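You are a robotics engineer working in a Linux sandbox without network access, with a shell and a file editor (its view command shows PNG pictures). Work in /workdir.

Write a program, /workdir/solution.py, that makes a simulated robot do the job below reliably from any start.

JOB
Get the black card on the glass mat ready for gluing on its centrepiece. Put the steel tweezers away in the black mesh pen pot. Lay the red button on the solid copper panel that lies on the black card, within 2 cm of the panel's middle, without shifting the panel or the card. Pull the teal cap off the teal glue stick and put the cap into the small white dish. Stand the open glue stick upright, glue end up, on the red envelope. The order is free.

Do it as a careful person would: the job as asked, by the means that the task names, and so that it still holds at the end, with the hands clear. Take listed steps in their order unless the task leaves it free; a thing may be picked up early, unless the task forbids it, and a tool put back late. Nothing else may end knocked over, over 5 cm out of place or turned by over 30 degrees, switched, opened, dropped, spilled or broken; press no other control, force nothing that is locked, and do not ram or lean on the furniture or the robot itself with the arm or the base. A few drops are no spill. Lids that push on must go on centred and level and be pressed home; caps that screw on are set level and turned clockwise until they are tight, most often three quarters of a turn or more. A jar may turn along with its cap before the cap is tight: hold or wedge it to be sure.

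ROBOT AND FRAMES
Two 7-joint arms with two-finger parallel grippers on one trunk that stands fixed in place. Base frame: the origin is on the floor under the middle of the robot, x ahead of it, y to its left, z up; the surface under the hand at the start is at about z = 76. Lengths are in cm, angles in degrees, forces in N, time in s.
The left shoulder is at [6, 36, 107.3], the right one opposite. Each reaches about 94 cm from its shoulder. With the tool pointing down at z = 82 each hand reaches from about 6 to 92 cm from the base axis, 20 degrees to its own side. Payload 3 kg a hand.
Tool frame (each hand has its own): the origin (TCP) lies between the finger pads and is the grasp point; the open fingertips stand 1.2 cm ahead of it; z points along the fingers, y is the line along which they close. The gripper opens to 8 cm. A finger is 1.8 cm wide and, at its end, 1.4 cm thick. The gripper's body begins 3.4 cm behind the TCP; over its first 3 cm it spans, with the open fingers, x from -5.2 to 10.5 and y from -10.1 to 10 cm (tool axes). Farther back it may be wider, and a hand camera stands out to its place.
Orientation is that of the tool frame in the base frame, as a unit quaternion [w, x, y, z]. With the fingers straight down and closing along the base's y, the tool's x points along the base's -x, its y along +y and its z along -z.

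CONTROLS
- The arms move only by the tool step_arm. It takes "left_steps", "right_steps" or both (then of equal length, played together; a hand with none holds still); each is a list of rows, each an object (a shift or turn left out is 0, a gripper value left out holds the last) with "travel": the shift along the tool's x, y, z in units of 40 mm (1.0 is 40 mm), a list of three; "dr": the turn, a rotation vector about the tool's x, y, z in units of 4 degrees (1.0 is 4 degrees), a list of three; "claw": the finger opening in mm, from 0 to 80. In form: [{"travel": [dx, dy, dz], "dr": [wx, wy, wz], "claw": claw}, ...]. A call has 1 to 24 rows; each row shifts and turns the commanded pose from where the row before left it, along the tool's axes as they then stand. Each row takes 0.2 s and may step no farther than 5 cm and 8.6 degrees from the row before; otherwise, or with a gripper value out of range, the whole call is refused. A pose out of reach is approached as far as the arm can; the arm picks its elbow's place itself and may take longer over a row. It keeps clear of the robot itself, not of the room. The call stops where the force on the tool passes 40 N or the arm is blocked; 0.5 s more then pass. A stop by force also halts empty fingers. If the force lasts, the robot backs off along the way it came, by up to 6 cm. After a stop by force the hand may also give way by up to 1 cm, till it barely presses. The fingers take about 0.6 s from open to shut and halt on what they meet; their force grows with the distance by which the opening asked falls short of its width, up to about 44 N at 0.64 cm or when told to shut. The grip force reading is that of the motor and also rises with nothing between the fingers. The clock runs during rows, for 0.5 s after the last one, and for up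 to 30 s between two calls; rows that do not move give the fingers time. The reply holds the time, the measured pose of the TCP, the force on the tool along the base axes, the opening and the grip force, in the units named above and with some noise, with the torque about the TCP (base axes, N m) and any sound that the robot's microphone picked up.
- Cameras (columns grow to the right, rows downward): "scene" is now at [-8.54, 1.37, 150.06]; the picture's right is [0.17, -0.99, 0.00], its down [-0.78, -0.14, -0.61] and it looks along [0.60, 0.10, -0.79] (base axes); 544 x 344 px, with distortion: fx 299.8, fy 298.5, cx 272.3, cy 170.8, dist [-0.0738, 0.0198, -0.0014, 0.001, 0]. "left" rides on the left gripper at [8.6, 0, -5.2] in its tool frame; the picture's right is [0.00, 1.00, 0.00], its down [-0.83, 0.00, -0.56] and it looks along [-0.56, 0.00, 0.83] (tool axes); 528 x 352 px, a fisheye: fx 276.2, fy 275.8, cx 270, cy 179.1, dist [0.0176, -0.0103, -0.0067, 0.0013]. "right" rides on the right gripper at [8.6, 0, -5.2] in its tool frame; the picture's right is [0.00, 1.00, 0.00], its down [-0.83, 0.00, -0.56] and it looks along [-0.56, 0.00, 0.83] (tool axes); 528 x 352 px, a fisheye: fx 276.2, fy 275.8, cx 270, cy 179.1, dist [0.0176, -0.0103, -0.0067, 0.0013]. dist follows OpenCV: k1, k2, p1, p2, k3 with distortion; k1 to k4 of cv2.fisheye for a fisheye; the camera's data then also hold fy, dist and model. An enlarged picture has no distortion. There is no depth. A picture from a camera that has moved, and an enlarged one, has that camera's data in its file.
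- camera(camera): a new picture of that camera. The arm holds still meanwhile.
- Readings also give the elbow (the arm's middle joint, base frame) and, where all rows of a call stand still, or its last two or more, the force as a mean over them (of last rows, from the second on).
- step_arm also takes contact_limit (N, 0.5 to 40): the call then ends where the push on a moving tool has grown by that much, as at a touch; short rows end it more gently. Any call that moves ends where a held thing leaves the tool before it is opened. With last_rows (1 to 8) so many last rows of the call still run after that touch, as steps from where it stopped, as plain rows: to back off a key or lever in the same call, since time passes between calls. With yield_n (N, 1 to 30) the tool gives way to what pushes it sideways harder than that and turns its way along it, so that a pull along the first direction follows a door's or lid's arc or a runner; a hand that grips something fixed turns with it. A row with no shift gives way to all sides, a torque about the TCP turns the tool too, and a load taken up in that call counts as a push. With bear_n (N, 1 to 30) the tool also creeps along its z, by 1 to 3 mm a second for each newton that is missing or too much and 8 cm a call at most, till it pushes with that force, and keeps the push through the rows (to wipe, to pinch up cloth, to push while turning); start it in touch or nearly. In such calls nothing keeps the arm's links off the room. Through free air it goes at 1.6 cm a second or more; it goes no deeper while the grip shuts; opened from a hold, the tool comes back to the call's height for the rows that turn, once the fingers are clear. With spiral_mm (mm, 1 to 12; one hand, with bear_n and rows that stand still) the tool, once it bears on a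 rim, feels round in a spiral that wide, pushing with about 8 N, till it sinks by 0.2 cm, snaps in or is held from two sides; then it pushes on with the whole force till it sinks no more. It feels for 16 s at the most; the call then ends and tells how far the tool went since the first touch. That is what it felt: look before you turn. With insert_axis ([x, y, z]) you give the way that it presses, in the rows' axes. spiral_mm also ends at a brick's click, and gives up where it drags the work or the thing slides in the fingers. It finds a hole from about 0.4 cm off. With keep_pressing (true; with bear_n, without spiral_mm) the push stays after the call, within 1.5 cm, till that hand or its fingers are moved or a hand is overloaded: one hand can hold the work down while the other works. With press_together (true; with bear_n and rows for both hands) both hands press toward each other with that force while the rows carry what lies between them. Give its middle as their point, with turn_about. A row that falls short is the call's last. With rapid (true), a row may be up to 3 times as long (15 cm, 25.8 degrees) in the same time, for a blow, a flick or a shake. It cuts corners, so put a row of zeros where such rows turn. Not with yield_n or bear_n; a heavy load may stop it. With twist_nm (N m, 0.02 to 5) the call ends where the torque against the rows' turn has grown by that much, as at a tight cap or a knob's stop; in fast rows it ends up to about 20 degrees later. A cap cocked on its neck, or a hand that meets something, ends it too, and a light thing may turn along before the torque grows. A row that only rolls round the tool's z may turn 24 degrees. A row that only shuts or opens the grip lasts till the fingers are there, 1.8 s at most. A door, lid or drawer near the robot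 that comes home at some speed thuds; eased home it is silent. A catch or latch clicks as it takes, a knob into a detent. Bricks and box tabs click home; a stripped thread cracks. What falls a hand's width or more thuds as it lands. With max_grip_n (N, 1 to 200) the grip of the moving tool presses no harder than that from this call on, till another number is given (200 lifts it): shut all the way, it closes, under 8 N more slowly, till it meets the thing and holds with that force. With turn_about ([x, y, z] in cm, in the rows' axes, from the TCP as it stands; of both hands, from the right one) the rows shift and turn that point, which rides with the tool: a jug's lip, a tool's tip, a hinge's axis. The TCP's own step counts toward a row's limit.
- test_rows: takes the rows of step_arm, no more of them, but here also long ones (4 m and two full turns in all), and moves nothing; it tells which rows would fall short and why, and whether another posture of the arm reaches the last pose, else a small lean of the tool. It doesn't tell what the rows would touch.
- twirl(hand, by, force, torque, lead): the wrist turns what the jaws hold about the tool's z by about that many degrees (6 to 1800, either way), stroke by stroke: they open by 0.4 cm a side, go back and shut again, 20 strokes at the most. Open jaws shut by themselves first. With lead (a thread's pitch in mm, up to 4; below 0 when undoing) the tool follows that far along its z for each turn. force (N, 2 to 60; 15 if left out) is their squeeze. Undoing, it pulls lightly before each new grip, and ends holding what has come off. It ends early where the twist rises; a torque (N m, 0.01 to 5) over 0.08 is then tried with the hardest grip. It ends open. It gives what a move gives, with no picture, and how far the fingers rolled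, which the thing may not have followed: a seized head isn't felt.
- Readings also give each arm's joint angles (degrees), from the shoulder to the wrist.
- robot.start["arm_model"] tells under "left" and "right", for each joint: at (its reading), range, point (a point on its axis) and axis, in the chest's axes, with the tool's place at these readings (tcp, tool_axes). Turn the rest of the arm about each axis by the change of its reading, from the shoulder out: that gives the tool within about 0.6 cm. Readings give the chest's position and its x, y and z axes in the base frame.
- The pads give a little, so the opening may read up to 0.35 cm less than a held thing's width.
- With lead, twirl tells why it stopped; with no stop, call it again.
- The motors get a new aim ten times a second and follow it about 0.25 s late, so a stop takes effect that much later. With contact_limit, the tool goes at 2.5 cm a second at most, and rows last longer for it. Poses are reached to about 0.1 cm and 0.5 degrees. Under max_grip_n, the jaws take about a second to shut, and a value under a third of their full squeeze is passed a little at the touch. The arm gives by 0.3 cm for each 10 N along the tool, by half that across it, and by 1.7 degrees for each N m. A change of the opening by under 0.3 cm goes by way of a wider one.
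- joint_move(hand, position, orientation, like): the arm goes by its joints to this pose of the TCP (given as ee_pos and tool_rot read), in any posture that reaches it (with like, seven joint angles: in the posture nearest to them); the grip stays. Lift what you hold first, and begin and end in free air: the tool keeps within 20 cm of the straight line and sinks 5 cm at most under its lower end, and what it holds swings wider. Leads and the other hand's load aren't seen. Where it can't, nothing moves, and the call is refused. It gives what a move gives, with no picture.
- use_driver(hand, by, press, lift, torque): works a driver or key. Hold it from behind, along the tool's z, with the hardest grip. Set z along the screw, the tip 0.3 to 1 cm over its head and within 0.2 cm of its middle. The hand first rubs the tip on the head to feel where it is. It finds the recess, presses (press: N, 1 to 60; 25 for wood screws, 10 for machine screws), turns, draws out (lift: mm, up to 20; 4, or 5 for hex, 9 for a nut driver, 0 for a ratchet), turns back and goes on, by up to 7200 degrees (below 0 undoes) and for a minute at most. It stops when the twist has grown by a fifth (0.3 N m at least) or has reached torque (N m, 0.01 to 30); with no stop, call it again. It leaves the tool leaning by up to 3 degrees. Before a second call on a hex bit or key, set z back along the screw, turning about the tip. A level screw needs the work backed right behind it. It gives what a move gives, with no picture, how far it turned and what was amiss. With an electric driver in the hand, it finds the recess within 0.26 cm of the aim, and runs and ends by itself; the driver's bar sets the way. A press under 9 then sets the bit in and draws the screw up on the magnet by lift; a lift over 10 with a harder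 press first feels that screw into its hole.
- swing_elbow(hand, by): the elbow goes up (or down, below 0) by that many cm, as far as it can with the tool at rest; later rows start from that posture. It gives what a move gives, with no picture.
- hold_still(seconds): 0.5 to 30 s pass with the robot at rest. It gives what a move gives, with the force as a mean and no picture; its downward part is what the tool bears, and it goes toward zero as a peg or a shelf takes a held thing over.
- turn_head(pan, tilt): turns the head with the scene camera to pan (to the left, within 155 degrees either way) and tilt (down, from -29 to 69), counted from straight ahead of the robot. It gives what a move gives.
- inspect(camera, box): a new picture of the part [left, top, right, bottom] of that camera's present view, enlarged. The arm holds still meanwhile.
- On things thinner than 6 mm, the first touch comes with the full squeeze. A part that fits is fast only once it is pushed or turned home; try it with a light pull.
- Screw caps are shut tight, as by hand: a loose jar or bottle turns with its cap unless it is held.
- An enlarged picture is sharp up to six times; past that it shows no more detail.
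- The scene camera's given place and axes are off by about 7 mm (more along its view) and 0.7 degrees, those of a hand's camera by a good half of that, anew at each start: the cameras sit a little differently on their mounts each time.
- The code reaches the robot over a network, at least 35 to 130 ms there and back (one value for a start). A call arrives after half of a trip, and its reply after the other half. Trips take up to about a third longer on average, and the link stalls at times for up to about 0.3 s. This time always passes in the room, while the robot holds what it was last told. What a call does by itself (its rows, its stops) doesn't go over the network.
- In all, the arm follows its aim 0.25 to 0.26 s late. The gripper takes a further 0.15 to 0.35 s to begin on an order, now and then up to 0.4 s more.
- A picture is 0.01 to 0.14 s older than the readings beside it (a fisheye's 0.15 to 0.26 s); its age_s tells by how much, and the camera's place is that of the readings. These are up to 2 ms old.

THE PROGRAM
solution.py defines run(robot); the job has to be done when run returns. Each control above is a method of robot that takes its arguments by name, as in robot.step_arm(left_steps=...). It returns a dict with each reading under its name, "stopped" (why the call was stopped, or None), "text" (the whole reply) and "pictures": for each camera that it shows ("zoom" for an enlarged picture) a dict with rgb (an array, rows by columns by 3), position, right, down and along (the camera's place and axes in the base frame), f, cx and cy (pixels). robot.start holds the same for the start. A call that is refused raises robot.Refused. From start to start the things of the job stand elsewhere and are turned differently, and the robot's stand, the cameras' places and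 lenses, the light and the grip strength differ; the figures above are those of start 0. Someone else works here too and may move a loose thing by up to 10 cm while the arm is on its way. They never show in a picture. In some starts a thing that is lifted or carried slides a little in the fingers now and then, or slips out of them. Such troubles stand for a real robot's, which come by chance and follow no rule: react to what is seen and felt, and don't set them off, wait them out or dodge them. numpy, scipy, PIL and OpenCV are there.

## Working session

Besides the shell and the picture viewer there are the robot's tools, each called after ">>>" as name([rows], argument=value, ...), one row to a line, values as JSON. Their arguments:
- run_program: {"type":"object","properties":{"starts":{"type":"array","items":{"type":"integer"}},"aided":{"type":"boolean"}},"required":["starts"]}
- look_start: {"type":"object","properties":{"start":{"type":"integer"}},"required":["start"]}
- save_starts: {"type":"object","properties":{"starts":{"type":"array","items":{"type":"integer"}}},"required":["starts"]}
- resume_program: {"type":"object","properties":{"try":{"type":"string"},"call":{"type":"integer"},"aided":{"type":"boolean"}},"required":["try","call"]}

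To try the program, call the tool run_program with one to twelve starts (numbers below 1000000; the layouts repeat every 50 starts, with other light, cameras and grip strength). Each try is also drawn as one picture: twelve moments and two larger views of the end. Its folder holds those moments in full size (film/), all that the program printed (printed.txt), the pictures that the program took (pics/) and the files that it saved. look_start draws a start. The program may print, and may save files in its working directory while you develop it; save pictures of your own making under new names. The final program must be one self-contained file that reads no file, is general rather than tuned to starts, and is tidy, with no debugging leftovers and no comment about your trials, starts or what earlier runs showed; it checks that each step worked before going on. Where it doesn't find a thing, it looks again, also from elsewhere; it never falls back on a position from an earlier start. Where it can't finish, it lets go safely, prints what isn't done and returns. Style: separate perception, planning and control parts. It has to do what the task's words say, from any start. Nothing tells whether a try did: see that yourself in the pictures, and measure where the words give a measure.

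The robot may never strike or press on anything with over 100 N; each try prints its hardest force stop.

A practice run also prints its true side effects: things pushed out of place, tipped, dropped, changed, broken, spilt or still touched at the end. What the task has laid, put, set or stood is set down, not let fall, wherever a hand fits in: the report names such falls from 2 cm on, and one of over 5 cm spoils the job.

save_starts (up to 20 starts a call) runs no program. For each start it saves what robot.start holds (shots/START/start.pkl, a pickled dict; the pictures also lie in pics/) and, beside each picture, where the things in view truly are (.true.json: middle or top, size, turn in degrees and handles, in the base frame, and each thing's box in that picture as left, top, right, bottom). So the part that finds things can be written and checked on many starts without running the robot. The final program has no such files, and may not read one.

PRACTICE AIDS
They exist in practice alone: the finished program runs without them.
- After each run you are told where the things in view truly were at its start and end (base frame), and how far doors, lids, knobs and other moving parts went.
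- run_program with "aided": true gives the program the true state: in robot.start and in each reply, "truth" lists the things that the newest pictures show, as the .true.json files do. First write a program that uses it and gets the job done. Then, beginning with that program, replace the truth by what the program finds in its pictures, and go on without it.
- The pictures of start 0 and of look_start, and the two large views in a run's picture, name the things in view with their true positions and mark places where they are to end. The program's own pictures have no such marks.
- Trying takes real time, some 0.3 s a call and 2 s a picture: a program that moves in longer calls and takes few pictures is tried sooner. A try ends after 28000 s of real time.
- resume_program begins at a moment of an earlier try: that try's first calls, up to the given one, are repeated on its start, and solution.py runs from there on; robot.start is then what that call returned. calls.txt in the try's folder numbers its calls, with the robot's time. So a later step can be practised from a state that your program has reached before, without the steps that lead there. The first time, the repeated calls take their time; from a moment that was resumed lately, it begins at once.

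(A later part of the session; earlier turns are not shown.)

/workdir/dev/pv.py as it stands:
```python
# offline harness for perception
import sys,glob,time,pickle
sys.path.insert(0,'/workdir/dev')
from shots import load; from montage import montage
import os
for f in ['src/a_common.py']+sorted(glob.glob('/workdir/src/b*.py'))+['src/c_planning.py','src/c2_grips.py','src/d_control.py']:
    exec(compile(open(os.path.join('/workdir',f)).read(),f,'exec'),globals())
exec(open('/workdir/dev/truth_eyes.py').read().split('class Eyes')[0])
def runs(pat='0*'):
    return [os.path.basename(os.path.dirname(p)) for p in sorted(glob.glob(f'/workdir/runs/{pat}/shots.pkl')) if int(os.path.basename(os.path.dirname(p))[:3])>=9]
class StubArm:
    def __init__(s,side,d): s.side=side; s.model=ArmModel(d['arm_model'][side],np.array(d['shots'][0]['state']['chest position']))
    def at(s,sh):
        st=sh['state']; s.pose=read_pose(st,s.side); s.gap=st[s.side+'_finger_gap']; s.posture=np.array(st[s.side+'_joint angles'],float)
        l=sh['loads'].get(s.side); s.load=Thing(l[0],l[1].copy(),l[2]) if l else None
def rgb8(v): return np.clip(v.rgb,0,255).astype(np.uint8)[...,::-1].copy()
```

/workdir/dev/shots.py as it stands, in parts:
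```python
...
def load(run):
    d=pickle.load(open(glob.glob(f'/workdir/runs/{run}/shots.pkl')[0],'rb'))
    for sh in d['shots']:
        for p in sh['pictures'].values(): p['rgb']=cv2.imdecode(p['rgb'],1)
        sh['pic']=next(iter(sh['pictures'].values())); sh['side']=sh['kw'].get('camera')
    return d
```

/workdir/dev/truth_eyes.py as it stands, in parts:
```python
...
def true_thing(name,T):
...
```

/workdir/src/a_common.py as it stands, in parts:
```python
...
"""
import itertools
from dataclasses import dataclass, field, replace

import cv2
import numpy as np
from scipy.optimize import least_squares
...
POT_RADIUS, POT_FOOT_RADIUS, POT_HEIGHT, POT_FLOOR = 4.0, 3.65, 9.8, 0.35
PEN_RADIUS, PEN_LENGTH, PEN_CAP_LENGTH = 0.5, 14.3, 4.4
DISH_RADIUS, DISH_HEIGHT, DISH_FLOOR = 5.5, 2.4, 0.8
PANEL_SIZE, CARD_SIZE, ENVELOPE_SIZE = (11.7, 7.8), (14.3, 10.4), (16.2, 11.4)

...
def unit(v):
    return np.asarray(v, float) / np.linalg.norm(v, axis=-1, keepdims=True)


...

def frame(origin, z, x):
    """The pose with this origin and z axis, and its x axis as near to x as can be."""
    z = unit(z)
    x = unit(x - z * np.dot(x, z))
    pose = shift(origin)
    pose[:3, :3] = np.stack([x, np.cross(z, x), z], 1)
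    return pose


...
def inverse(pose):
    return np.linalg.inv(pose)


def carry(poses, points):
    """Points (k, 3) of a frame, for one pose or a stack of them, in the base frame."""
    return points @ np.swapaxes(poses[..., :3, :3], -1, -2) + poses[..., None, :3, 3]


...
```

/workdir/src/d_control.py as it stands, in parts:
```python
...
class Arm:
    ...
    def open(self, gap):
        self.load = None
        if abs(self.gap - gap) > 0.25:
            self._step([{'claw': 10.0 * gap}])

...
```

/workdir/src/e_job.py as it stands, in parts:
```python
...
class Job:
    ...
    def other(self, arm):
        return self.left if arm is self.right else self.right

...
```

View /workdir/view/a.png

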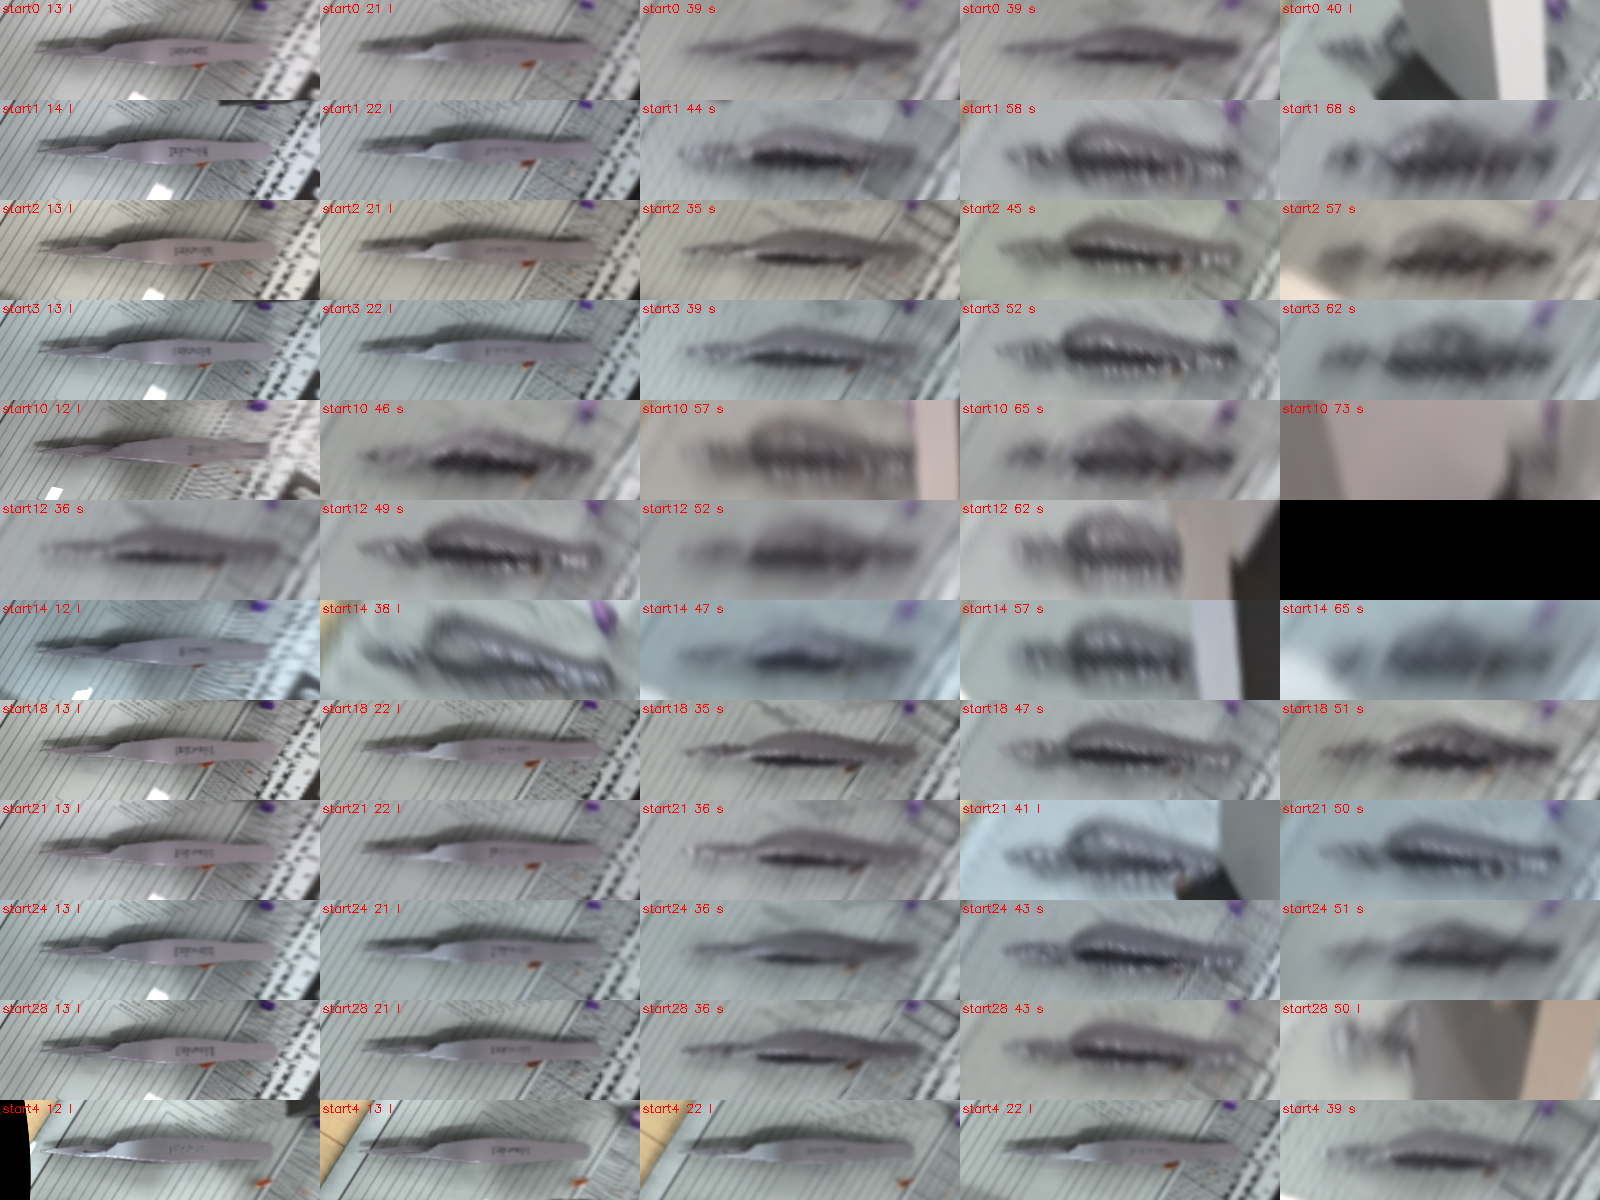

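```bash
cd /workdir && cat > dev/t10.py <<'E'
from pv import *
for r in runs():
    d=load(r); last=None
    for sh in d['shots']:
        T=sh['truth']
        if all(k in T for k in ('pen pot','red gel pen','red gel pen cap','yellow gel pen','yellow gel pen cap')):
            p=true_thing('pot',T); out=[]
            for f,t in p.pens:
                f=f-p.at; t=t-p.at; rim=f+(t-f)*(9.8-f[2])/(t[2]-f[2])
                out+=[np.hypot(*f[:2]),f[2],np.hypot(*rim[:2]),((np.degrees(np.arctan2(rim[1],rim[0])-np.arctan2(f[1],f[0])))%360)-180,np.degrees(np.arctan2(rim[1],rim[0]))]
            out=np.array(out)
            if last is None or np.abs(out-last).max()>3: print(r,sh['n'],out,p.at[2]); last=out
print(T['red gel pen'],T['red gel pen cap'],T['pen pot'])
print([k for k in T])
E
dev/py dev/t10.py; sed -n 1,175p src/c_planning.py
```

```text
009_start0 11 [  3.01   0.68   3.03  21.34  35.41   2.85   0.6    2.94 -22.73  14.46] 76.0
009_start1 5 [   2.87    0.65    3.06   20.57 -172.09    2.88    0.61    2.96  -22.72  166.75] 76.0
009_start1 71 [   3.05    0.71    3.04   19.82 -172.04    2.95    0.57    3.08  -18.17  169.13] 76.0
009_start2 9 [  2.91   0.65   3.02  21.3  -75.46   2.84   0.62   3.   -21.97 -96.6 ] 76.0
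009_start2 75 [  2.94   0.57   3.09  17.21 -77.67   3.02   0.57   3.04 -20.8  -96.42] 76.0
009_start3 8 [  3.04   0.7    3.04  22.09 157.34   2.96   0.66   2.98 -19.34 136.66] 76.0
010_start10 5 [  2.98   0.67   3.03  22.38 111.22   2.91   0.64   2.98 -20.91  89.79] 76.0
010_start10 79 [  2.92   0.54   3.01  18.82 109.4    2.97   0.67   3.03 -20.54  89.96] 76.0
010_start12 7 [  3.01   0.7    3.04  18.46  85.15   2.82   0.61   2.97 -20.97  65.25] 76.0
010_start14 5 [  3.01   0.68   3.03  21.34  -1.46   2.92   0.65   3.01 -21.73 -22.78] 76.0
010_start14 82 [  2.91   0.54   3.04  20.7    0.     2.92   0.54   3.01 -18.82 -19.4 ] 76.0
010_start18 7 [  2.99   0.67   3.01  21.88  61.62   2.96   0.65   2.98 -23.49  41.83] 76.0
010_start18 75 [  2.85   0.55   3.07  12.23  59.42   2.91   0.64   2.99 -22.28  39.72] 76.0
010_start21 7 [  3.1    0.73   3.06  19.85  82.18   2.93   0.64   2.95 -19.81  61.7 ] 76.0
010_start21 86 [  3.05   0.71   3.05  19.19  83.66   2.85   0.54   3.06 -14.78  64.44] 76.0
010_start24 7 [   2.99    0.67    3.01   21.88 -118.38    2.96    0.65    2.98  -23.49 -138.17] 76.0
010_start24 79 [   2.99    0.61    3.1    10.02 -128.69    2.99    0.63    2.97  -28.82 -146.61] 76.0
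010_start28 16 [  2.97   0.68   3.06  21.34  22.61   3.     0.66   2.98 -22.47   2.78] 76.0
010_start28 85 [  2.74   0.59   2.96  13.57  19.05   2.95   0.65   2.98 -21.72   1.28] 76.0
010_start4 7 [  2.97   0.66   3.01  21.81 145.83   2.99   0.67   3.01 -22.41 125.22] 76.0
{'name': 'red gel pen', 'centre': [43.2, -5.0, 82.2], 'size': [0.9, 0.9, 13.4], 'yaw': 135.0, 'tilt': 32, 'foot_top_z': [76.3, 88.2]} {'name': 'red gel pen cap', 'centre': [41.2, -3.0, 86.7], 'size': [1.0, 1.0, 4.4], 'yaw': 135.0, 'tilt': 32, 'foot_top_z': [84.6, 88.9]} {'name': 'pen pot', 'centre': [44.1, -5.1, 80.9], 'size': [8.0, 8.0, 9.8], 'yaw': 135.0, 'tilt': 0, 'foot_top_z': [76.0, 85.8]}
['steel craft tweezers', 'pen pot', 'button', 'copper spacer panel', 'glue stick', 'small dish', 'red envelope', 'red gel pen cap', 'yellow gel pen cap', 'tweezer leg', 'red gel pen', 'yellow gel pen', 'copper art deco frame', 'glue stick cap', 'black card panel', 'white background panel']
# ======================================================================================
# Planning
# ======================================================================================

HAND_POINTS = np.vstack([box_points(low, high, 2.0) for low, high in HAND_BOXES])
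HAND_BALLS = np.array([[0, y, -7.5, 4.2] for y in (-7.5, -3.7, 0, 3.7, 7.5)]
                      + [[0, 0, -1.5, 3.2], [9, 0, -6.8, 2.0], [-4, 0, -6.5, 2.6]])
HEADROOM, HEADROOM_FROM = 131.0, 52.0  # desk lamps hang over the far part of the desk
TRAVEL_HEIGHT = 99.0
OVER_ALL = DESK + PEN_LENGTH  # higher than anything that may have been moved into the way
POINTING_DOWN = frame((0, 0, 0), -Z, -X)


class ArmModel:
    """Kinematics and bulk of one arm. Postures come in stacks of shape (n, 7)."""

    EASY = np.array([15.0, 5.0, 10.0, 120.0, 0.0, 65.0, -45.0])
    STIFFNESS = np.array([0.5, 0.6, 1.0, 0.1, 0.25, 0.4, 0.08])
    LIMIT_MARGIN, LEAST_ELBOW_BEND = 5.0, 36.0

    def __init__(self, model, chest):
        self.zero = np.array(model['at'], float)
        limits = np.array(model['range'], float)
        self.low, self.high = limits[:, 0] + self.LIMIT_MARGIN, limits[:, 1] - self.LIMIT_MARGIN
        self.low[3] = self.LEAST_ELBOW_BEND
        self.points = np.array(model['point'], float) + chest
        self.axes = unit(model['axis'])
        self.cross = np.array([np.cross(np.eye(3), axis) for axis in self.axes])
        tool_axes = np.array(model['tool_axes'], float)
        self.tool = frame(np.array(model['tcp']) + chest, tool_axes[2], tool_axes[0])
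        self.shoulder = self.points[0]
        self.sign = np.sign(self.shoulder[1])
        self.ball_links, self.ball_points, self.ball_radii = self._bulk()
        self.parked = self.solve((shift((36, 54 * self.sign, TRAVEL_HEIGHT + 1)) @ POINTING_DOWN)[None])[0][0]

    def _bulk(self):
        """Balls that cover the arm from the upper arm to the wrist, and the link of each."""
        shoulder, elbow, wrist = self.points[1], self.points[3], self.points[5]
        forearm = self.axes[4] * np.sign(self.axes[4] @ (wrist - elbow))
        inward = self.axes[5] * -np.sign(self.axes[5][1]) * self.sign
        balls = [(2, shoulder + (elbow - shoulder) * share, 7.0) for share in (0.35, 0.65)]
        balls += [(3, elbow + self.axes[3] * offset, 7.0) for offset in (-5, 5)]
        balls += [(4, wrist - forearm * back, 6.3) for back in (34, 28, 22)]
        balls += [(4, wrist - forearm * back + inward * offset, 5.2)
                  for back, offset in ((18, 4.5), (12, 7), (6, 8), (0, 8), (0, 4))]
        balls += [(5, wrist, 5.6)]
        balls += [(6, carry(self.tool, np.array([[0, 0, z]]))[0], 4.7) for z in (-14, -17.5, -21, -24.5)]
        return tuple(np.array(column) for column in zip(*balls))

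    def links(self, postures):
        angles = np.radians(postures - self.zero)[..., None, None]
        rotations = np.eye(3) + np.sin(angles) * self.cross + (1 - np.cos(angles)) * (self.cross @ self.cross)
        links = np.zeros(postures.shape + (4, 4))
        links[..., :3, :3] = rotations
        links[..., :3, 3] = self.points - (rotations @ self.points[..., None])[..., 0]
        links[..., 3, 3] = 1
        for joint in range(1, 7):
            links[:, joint] = links[:, joint - 1] @ links[:, joint]
        return links

    def poses(self, postures):
        return self.links(postures)[:, 6] @ self.tool

    def balls(self, postures):
        links = self.links(postures)[:, self.ball_links]
        return (links[..., :3, :3] @ self.ball_points[..., None])[..., 0] + links[..., :3, 3]

    def all_balls(self, posture):
        """Arm and hand in one posture, as rows of x, y, z, radius."""
        hand = carry(self.poses(posture[None])[0], HAND_BALLS[:, :3])
        return np.c_[np.vstack([self.balls(posture[None])[0], hand]), np.r_[self.ball_radii, HAND_BALLS[:, 3]]]

    def strain(self, postures):
        """How awkward postures are: far from the easy one, or near a joint's limit."""
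        room = np.minimum(postures - self.low, self.high - postures)
        return (self.STIFFNESS * ((postures - self.EASY) / 90) ** 2 + np.maximum(0, 1 - room / 15) ** 2).sum(-1)

    def converge(self, postures, goals, rounds, relax=0.0):
        """Least joint motion toward the goal poses, as the arm's own control does it.

        With relax, the spare freedom is used to ease the posture. Returns the postures and
        which of them reach their goal.
        """
        for step in range(rounds + 1):
            links = self.links(postures)
            tools = links[:, 6] @ self.tool
            swing = Rotation.from_matrix(goals[:, :3, :3] @ np.swapaxes(tools[:, :3, :3], 1, 2)).as_rotvec()
            error = np.c_[(goals[:, :3, 3] - tools[:, :3, 3]) / 100, swing]
            if step == rounds:
                return postures, np.abs(error * [4, 4, 4, 1, 1, 1]).max(1) < 0.004
            axes = (links[..., :3, :3] @ self.axes[..., None])[..., 0]
            points = (links[..., :3, :3] @ self.points[..., None])[..., 0] + links[..., :3, 3]
            jacobian_t = np.concatenate([np.cross(axes, tools[:, None, :3, 3] - points) / 100, axes], 2)
            jacobian = np.swapaxes(jacobian_t, 1, 2)
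            ease = np.zeros_like(postures)
            if relax and step < rounds - 4:
                pushed = np.maximum(0, self.low + 15 - postures) - np.maximum(0, postures - self.high + 15)
                ease = np.radians(relax * (self.STIFFNESS * (self.EASY - postures) + 3 * pushed))
            wanted = error[..., None] - jacobian @ ease[..., None]
            change = np.degrees(ease + (jacobian_t @ np.linalg.solve(jacobian @ jacobian_t + 1e-4 * np.eye(6), wanted))[..., 0])
            change *= np.minimum(1, 25 / np.maximum(np.abs(change).max(1, keepdims=True), 1e-9))
            postures = np.clip(postures + change, self.low, self.high)

    def solve(self, goals):
        """The easiest posture for each goal pose, and its strain (infinite if out of reach)."""
        seeds = np.array([[20, 15, 10, 115, roll, 60, twist] for roll in (-90, 0, 90) for twist in (-150, -45, 60)], float)
        postures, reached = self.converge(np.tile(seeds, (len(goals), 1)), np.repeat(goals, len(seeds), 0), 32, relax=0.3)
        strain = np.where(reached, self.strain(postures), np.inf).reshape(len(goals), -1)
        best = strain.argmin(1)
        rows = np.arange(len(goals))
        return postures.reshape(len(goals), -1, 7)[rows, best], strain[rows, best]

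    def follow(self, postures, paths):
        """Postures along paths of poses (n, k, 4, 4), and which paths can be followed."""
        steps, followed = [], np.ones(len(postures), bool)
        for k in range(paths.shape[1]):
            postures, reached = self.converge(postures, paths[:, k], 3)
            followed &= reached
            steps.append(postures)
        return np.stack(steps, 1), followed


def path_through(poses, counts):
    """Straight ways through poses, each cut into so many pieces; the first pose is included."""
    legs = [between(a, b, np.arange(1, n + 1) / n) for a, b, n in zip(poses, poses[1:], counts)]
    return np.concatenate([poses[0][None]] + legs)


def piece_counts(poses, length=2.0, angle=8.0):
    return [int(max(1, *np.ceil(np.divide(apart(a, b), (length, angle))))) for a, b in zip(poses, poses[1:])]


class Room:
    """What one arm has to keep clear of. Slack is the clearance left beyond the needed margin."""

    HAND_MARGIN, FINGER_MARGIN, ARM_MARGIN = 0.7, 0.3, 2.0

    def __init__(self, things, model, gap, load=None, other=None, other_hand=True, into=None):
        """load: the held thing in the tool frame; other: the other arm's balls; into: a vessel to be entered."""
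        self.model, self.things, self.other, self.into = model, things, other, into
        self.other_hand = other_hand
        fingers = np.vstack([box_points(low, high, 1.5) for low, high in finger_boxes(gap)])
        self.tips = np.c_[fingers, np.zeros(len(fingers))]
        if load is not None:
            balls = load.balls()
            self.tips = np.vstack([self.tips, np.c_[carry(load.pose, balls[:, :3]), balls[:, 3]]])

    def distance(self, points, enter=False):
        """Distance from points to the nearest standing thing."""
        nearest = np.full(points.shape[:-1], 50.0)
        for thing in self.things:
            if thing.name in ('pot', 'dish'):
                radius, height = (POT_RADIUS, POT_HEIGHT) if thing.name == 'pot' else (DISH_RADIUS, DISH_HEIGHT)
                out, above = level_distance(points, thing.at) - radius, points[..., 2] - thing.at[2] - height
                if enter and thing.name == self.into:
                    out = np.maximum(out, -out - (0.5 if thing.name == 'pot' else 1.5))
                nearest = np.minimum(nearest, np.hypot(np.maximum(out, 0), np.maximum(above, 0)) + np.minimum(np.maximum(out, above), 0))
                for foot, top in thing.pens:
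                    nearest = np.minimum(nearest, distance_to_rod(points, foot, top) - PEN_RADIUS - 0.15)
            elif thing.name in ('stick', 'cap', 'tweezers', 'button'):
                balls = thing.balls()
                ends = carry(thing.pose, balls[[0, len(balls) // 2 if thing.name == 'button' else -1], :3])
                nearest = np.minimum(nearest, distance_to_rod(points, *ends) - balls[:, 3].max() - 0.2)
        return nearest

    def hand_slack(self, poses):
        """Slack of the hand and its load to things, and of the hand's body to the desk."""
        body, tips = carry(poses, HAND_POINTS), carry(poses, self.tips[:, :3])
        to_things = np.minimum(self.distance(body).min(-1) - self.HAND_MARGIN,
                               (self.distance(tips, enter=True) - self.tips[:, 3]).min(-1) - self.FINGER_MARGIN)
        return to_things, body[..., 2].min(-1) - MAT - 0.3

    def lowest(self, poses):
        tips = (carry(poses, self.tips[:, :3])[..., 2] - self.tips[:, 3]).min(-1)
        return np.minimum(tips, carry(poses, HAND_POINTS)[..., 2].min(-1))
```

```bash
cd /workdir && cp src/b1_views.py dev/b1_old.py && python3 - <<'E'
import re
p='src/a_common.py'; s=open(p).read()
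s=s.replace("import itertools\nfrom dataclasses import dataclass, field, replace\n","import itertools\nimport time\nfrom dataclasses import dataclass, field, replace\nfrom functools import cached_property\n")
s=s.replace("PEN_RADIUS, PEN_LENGTH, PEN_CAP_LENGTH = 0.5, 14.3, 4.4","PEN_RADIUS, PEN_LENGTH, PEN_CAP_LENGTH = 0.5, 14.1, 4.4")
s=s.replace("PANEL_SIZE, CARD_SIZE, ENVELOPE_SIZE = (11.7, 7.8), (14.3, 10.4), (16.2, 11.4)","PANEL_SIZE, CARD_SIZE, ENVELOPE_SIZE, MAT_SIZE = (11.7, 7.8), (14.3, 10.4), (16.2, 11.4), (61.0, 38.0)")
s=s.replace('''def frame(origin, z, x):''','''def as_pose(numbers):
    """Three shifts and a rotation vector as a pose; stacks give stacks."""
    numbers = np.asarray(numbers, float)
    poses = np.broadcast_to(np.eye(4), numbers.shape[:-1] + (4, 4)).copy()
    poses[..., :3, :3] = Rotation.from_rotvec(numbers[..., 3:], degrees=True).as_matrix()
    poses[..., :3, 3] = numbers[..., :3]
    return poses


def frame(origin, z, x):''')
open(p,'w').write(s)
E
cat > src/b1_views.py <<'E'
# ======================================================================================
# Perception
# ======================================================================================

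# ---- Pictures -------------------------------------------------------------------------

WOOD = np.array([0.42, 0.345, 0.235])  # the desk's colour, to which every picture is balanced


@dataclass(eq=False)
class Camera:
    """What has been learnt about a hand's camera."""
    mount: np.ndarray = field(default_factory=lambda: np.eye(4))  # its true pose in the frame of the given one
    gains: np.ndarray = field(default_factory=lambda: np.ones(3))  # that take its colour cast out


def ramp(values, zero, one):
    return np.clip((values - zero) / (one - zero), 0, 1)


def hue_and_saturation(rgb):
    red, green, blue = np.moveaxis(rgb, -1, 0)
    top = np.maximum(red, np.maximum(green, blue))
    hue = np.degrees(np.arctan2(3 ** 0.5 * (green - blue), 2 * red - green - blue))
    return hue, (top - np.minimum(red, np.minimum(green, blue))) / (top + 0.02)


def steel_map(rgb):
    """Dull grey that is darker, pinker or greyer than what lies around it."""
    def traits(image):
        light = image.mean(2) + 0.02
        return light, (image[..., 0] + image[..., 2] - 2 * image[..., 1]) / (3 * light), hue_and_saturation(image)[1]

    coarse = np.clip(rgb * 160, 0, 255).astype(np.uint8)
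    light, pink, saturation = traits(cv2.blur(cv2.medianBlur(coarse, 5) / np.float32(160), (3, 3)))
    around_light, around_pink, around_saturation = traits(cv2.medianBlur(coarse, 81) / np.float32(160))
    darker = ramp(1 - light / around_light, 0.0, 0.35)
    pinker = ramp(pink - around_pink, 0.0, 0.035)
    greyer = ramp(around_saturation - saturation, 0.1, 0.25)
    dull = ramp(saturation, 0.42, 0.28) * ramp(light, 1.15, 0.95) * ramp(light, 0.1, 0.25)
    return dull * np.maximum(greyer, ramp(darker + pinker, 0.25, 1.25))


def colour_maps(rgb):
    """How much each pixel is of each colour, from 0 to 1, in a picture whose desk has a brightness of about 1."""
    hue, saturation = hue_and_saturation(rgb)
    light = rgb.mean(2)

    def tinted(middle, spread, weak, strong):
        return ramp(np.abs((hue - middle + 180) % 360 - 180), spread + 3, spread - 3) * ramp(saturation, weak, strong)

    grey = ramp(saturation, 0.36, 0.24)
    maps = {'red': tinted(-4, 14, 0.36, 0.56),
            'copper': tinted(19, 10, 0.50, 0.66),
            'yellow': tinted(40, 12, 0.56, 0.68),
            'teal': tinted(175, 28, 0.18, 0.34),
            'grey': grey * ramp(light, 0.25, 0.45),
            'white': grey * ramp(light, 0.7, 1.1),
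            'black': ramp(light, 0.62, 0.3) * ramp(saturation * light, 0.2, 0.12),
            'steel': steel_map(rgb)}
    maps['teal or label'] = np.maximum(maps['teal'], 0.7 * maps['grey'])
    return {name: values.astype(np.float32) for name, values in maps.items()}


class View:
    """One picture of a hand's fisheye camera."""

    IMAGE_CIRCLE = 1.03  # in focal lengths

    def __init__(self, picture, camera):
        self.camera = camera
        self.rgb = cv2.GaussianBlur(picture['rgb'].astype(np.float32), (0, 0), 0.6)
        self.given = frame(picture['position'], picture['along'], np.asarray(picture['right']))
        self.focal = np.array([picture['f'], picture['fy']])
        self.centre = np.array([picture['cx'], picture['cy']])
        self.dist = np.asarray(picture['dist'])
        rows, columns = np.indices(self.rgb.shape[:2])
        radii = np.hypot(columns - self.centre[0], rows - self.centre[1])
        self.open = (radii < self.IMAGE_CIRCLE * self.focal[0]).astype(np.float32)  # 1 where nothing is in the way

    @property
    def pose(self):
        return self.given @ self.camera.mount

    @property
    def eye(self):
        return self.pose[:3, 3]

    @cached_property
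    def balanced(self):
        rgb = self.rgb * self.camera.gains.astype(np.float32)
        return rgb / np.float32(np.percentile(rgb[self.open > 0].mean(1), 70))

    @cached_property
    def colours(self):
        return colour_maps(self.balanced)

    def _bend(self, angles):
        return angles * np.polyval(np.r_[self.dist[::-1], 1], angles ** 2)

    def project(self, points):
        pose = self.pose
        local = (points - pose[:3, 3]) @ pose[:3, :3]
        off_axis = np.sqrt(local[..., 0] ** 2 + local[..., 1] ** 2) + 1e-9
        angles = np.minimum(np.arctan2(off_axis, local[..., 2]), 1.35)
        return self.centre + self.focal * local[..., :2] * (self._bend(angles) / off_axis)[..., None]

    def bearings(self, pixels):
        """Directions of pixels in the camera's own frame."""
        flat = (pixels - self.centre) / self.focal
        bent = np.linalg.norm(flat, axis=-1, keepdims=True) + 1e-9
        table = np.linspace(0, 1.35, 400)
        angles = np.interp(bent, self._bend(table), table)
        return np.concatenate([flat / bent * np.sin(angles), np.cos(angles)], -1)

    def distance(self, points):
        return np.linalg.norm(points - self.eye, axis=-1)

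    def trust(self, points):
        """The weight of this view for things at these points: the nearer, the more it shows."""
        return np.minimum(1.0, 32.0 / self.distance(points)) ** 4

    @staticmethod
    def sample(image, pixels):
        grid = pixels.reshape(-1, pixels.shape[-2], 2).astype(np.float32)
        values = cv2.remap(image, grid, None, cv2.INTER_LINEAR, borderMode=cv2.BORDER_CONSTANT)
        return values.reshape(pixels.shape[:-1] + image.shape[2:])

    def without(self, bodies):
        """This view with what lies behind some convex bodies left out; each is given by points on it."""
        mask = np.zeros(self.open.shape, np.uint8)
        for points in bodies:
            ahead = points[unit(points - self.eye) @ self.pose[:3, 2] > 0.25]
            if len(ahead) > 2:
                cv2.fillConvexPoly(mask, cv2.convexHull(self.project(ahead).round().astype(np.int32)), 1)
        view = copy.copy(self)
        view.open = self.open * (cv2.dilate(mask, np.ones((7, 7))) == 0)
        return view
E
sed -i 's/^import itertools$/import copy\nimport itertools/' src/a_common.py
cat > src/b2_search.py <<'E'


# ---- Fitting shapes to pictures -------------------------------------------------------

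@dataclass
class Shape:
    """What a thing looks like, in its own frame."""
    hull: np.ndarray      # points whose convex hull is its outline
    colour: str           # that tells its inside from the outside along the outline
    patches: list         # (colour, points, whether that colour shows there)
    enough: float = 0.6   # the likeness at which it counts as found

    @property
    def middle(self):
        return self.hull.mean(0)

    @property
    def reach(self):
        return np.linalg.norm(self.hull - self.middle, axis=1).max()


def outline(shape, pose, view, count=48):
    """Points along the outline that a view sees, and their outward directions, in the shape's frame."""
    eye = carry(inverse(pose), view.eye[None])[0]
    axes = frame(eye, shape.middle - eye, np.array([0.8, 0.5, 0.33]))[:3, :3]
    local = (shape.hull - eye) @ axes
    flat = local[:, :2] / np.maximum(local[:, 2:], 0.5)
    corners = cv2.convexHull(flat.astype(np.float32), returnPoints=False)[:, 0]
    corners = np.r_[corners, corners[0]]
    run = np.r_[0, np.cumsum(np.linalg.norm(np.diff(flat[corners], axis=0), axis=1))]
    places = np.interp((np.arange(count) + 0.5) / count * run[-1], run, np.arange(len(run)))
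    starts, ends = shape.hull[corners[places.astype(int)]], shape.hull[corners[places.astype(int) + 1]]
    points = starts + (ends - starts) * (places % 1)[:, None]
    across = unit(np.cross(ends - starts, points - eye))
    return points, across * np.sign(((points - shape.middle) * across).sum(1, keepdims=True))


def pooled(sightings):
    """The mean of what several views show, each as (values, whether seen, trust); the unseen counts as a half."""
    doubt = 0.06
    total = sum(trust * (values * seen).mean(-1) for values, seen, trust in sightings)
    weight = sum(trust * seen.mean(-1) for _, seen, trust in sightings)
    return (total + doubt / 2) / (weight + doubt)


def colour_likeness(views, patches, poses):
    """For each pose, from 0 to 1: how well the patches have their colours."""
    likeness = np.ones(len(poses))
    for colour, points, shows in patches:
        places, sightings = carry(poses, points), []
        for view in views:
            pixels = view.project(places)
            sightings.append((view.sample(view.colours[colour], pixels), view.sample(view.open, pixels), view.trust(places[:, 0])))
        likeness *= pooled(sightings) if shows else 1 - pooled(sightings)
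    return likeness ** (1 / len(patches))


def edge_likeness(views, shape, poses, blur):
    """For each of some poses that lie close together, from 0 to 1: how well the outline runs along edges."""
    typical, sightings = poses[len(poses) // 2], []
    for view in views:
        points, outward = outline(shape, typical, view)
        width = np.maximum(blur, 1.4 * view.distance(carry(typical, points)) / view.focal[0])[:, None]
        pixels = view.project(carry(poses, np.vstack([points - width * outward, points + width * outward])))
        inner, outer = np.split(np.log(view.sample(view.balanced, pixels) + 0.05), 2, axis=1)
        step = inner - outer
        step = step.mean(-1) ** 2 + 6 * step.var(-1)
        inner, outer = np.split(view.sample(view.colours[shape.colour], pixels), 2, axis=1)
        seen = np.minimum(*np.split(view.sample(view.open, pixels), 2, axis=1))
        sightings.append(((step / (step + 0.04) + inner - outer) / 2, seen, view.trust(poses[:, :3, 3])))
    return np.maximum(pooled(sightings), 0)


def share_seen(view, shape, pose):
    return view.sample(view.open, view.project(carry(pose, outline(shape, pose, view)[0]))).mean()


def refine(views, shape, pose, about, motions, first_step, stiffness=0.0):
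    """The best pose nearby, and its likeness.

    motions: the ways in which it may move (shifts and turns in the frame about), each scaled to about 1 cm.
    stiffness: the likeness that a move by 1 cm has to gain.
    """
    ticks = np.array(list(itertools.product(range(-2, 3), repeat=len(motions))))
    amounts, step = np.zeros(len(motions)), first_step
    while True:
        tried = amounts + step * ticks
        poses = about @ as_pose(tried @ motions) @ inverse(about) @ pose
        likeness = np.sqrt(colour_likeness(views, shape.patches, poses) * edge_likeness(views, shape, poses, step / 2))
        best = np.argmax(likeness - stiffness * np.linalg.norm(tried, axis=1))
        if step < 0.06:
            return poses[best], likeness[best]
        amounts, step = tried[best], step / 2


def distinct_best(poses, likeness, shape, count):
    """The best poses that are not near each other."""
    places, chosen = carry(poses, shape.hull), []
    while len(chosen) < count and likeness.max(initial=0) > 0.35:
        best = likeness.argmax()
        chosen.append(poses[best])
        likeness = np.where(np.abs(places - places[best]).max((1, 2)) < 0.6 + shape.reach / 4, 0, likeness)
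    return chosen


def locate(views, shape, spots, turns, spacing, expected=None):
    """Where a resting shape fits best: (pose, likeness), or (None, 0) if nothing of it shows.

    It is tried with its origin at the spots, which lie spacing apart, in each of the turns.
    """
    poses = np.tile(turns[0], (len(spots), 1, 1))
    poses[:, :3, 3] += spots
    colour, points, _ = shape.patches[0]
    if len(turns) > 1:
        points = np.array([shape.middle * [0, 0, 1]]) if turns[0][2, 2] > 0.8 else points
    spots = spots[colour_likeness(views, [(colour, points, True)], poses) > 0.2]
    return spots
E
echo
```

```text
(no output)
```

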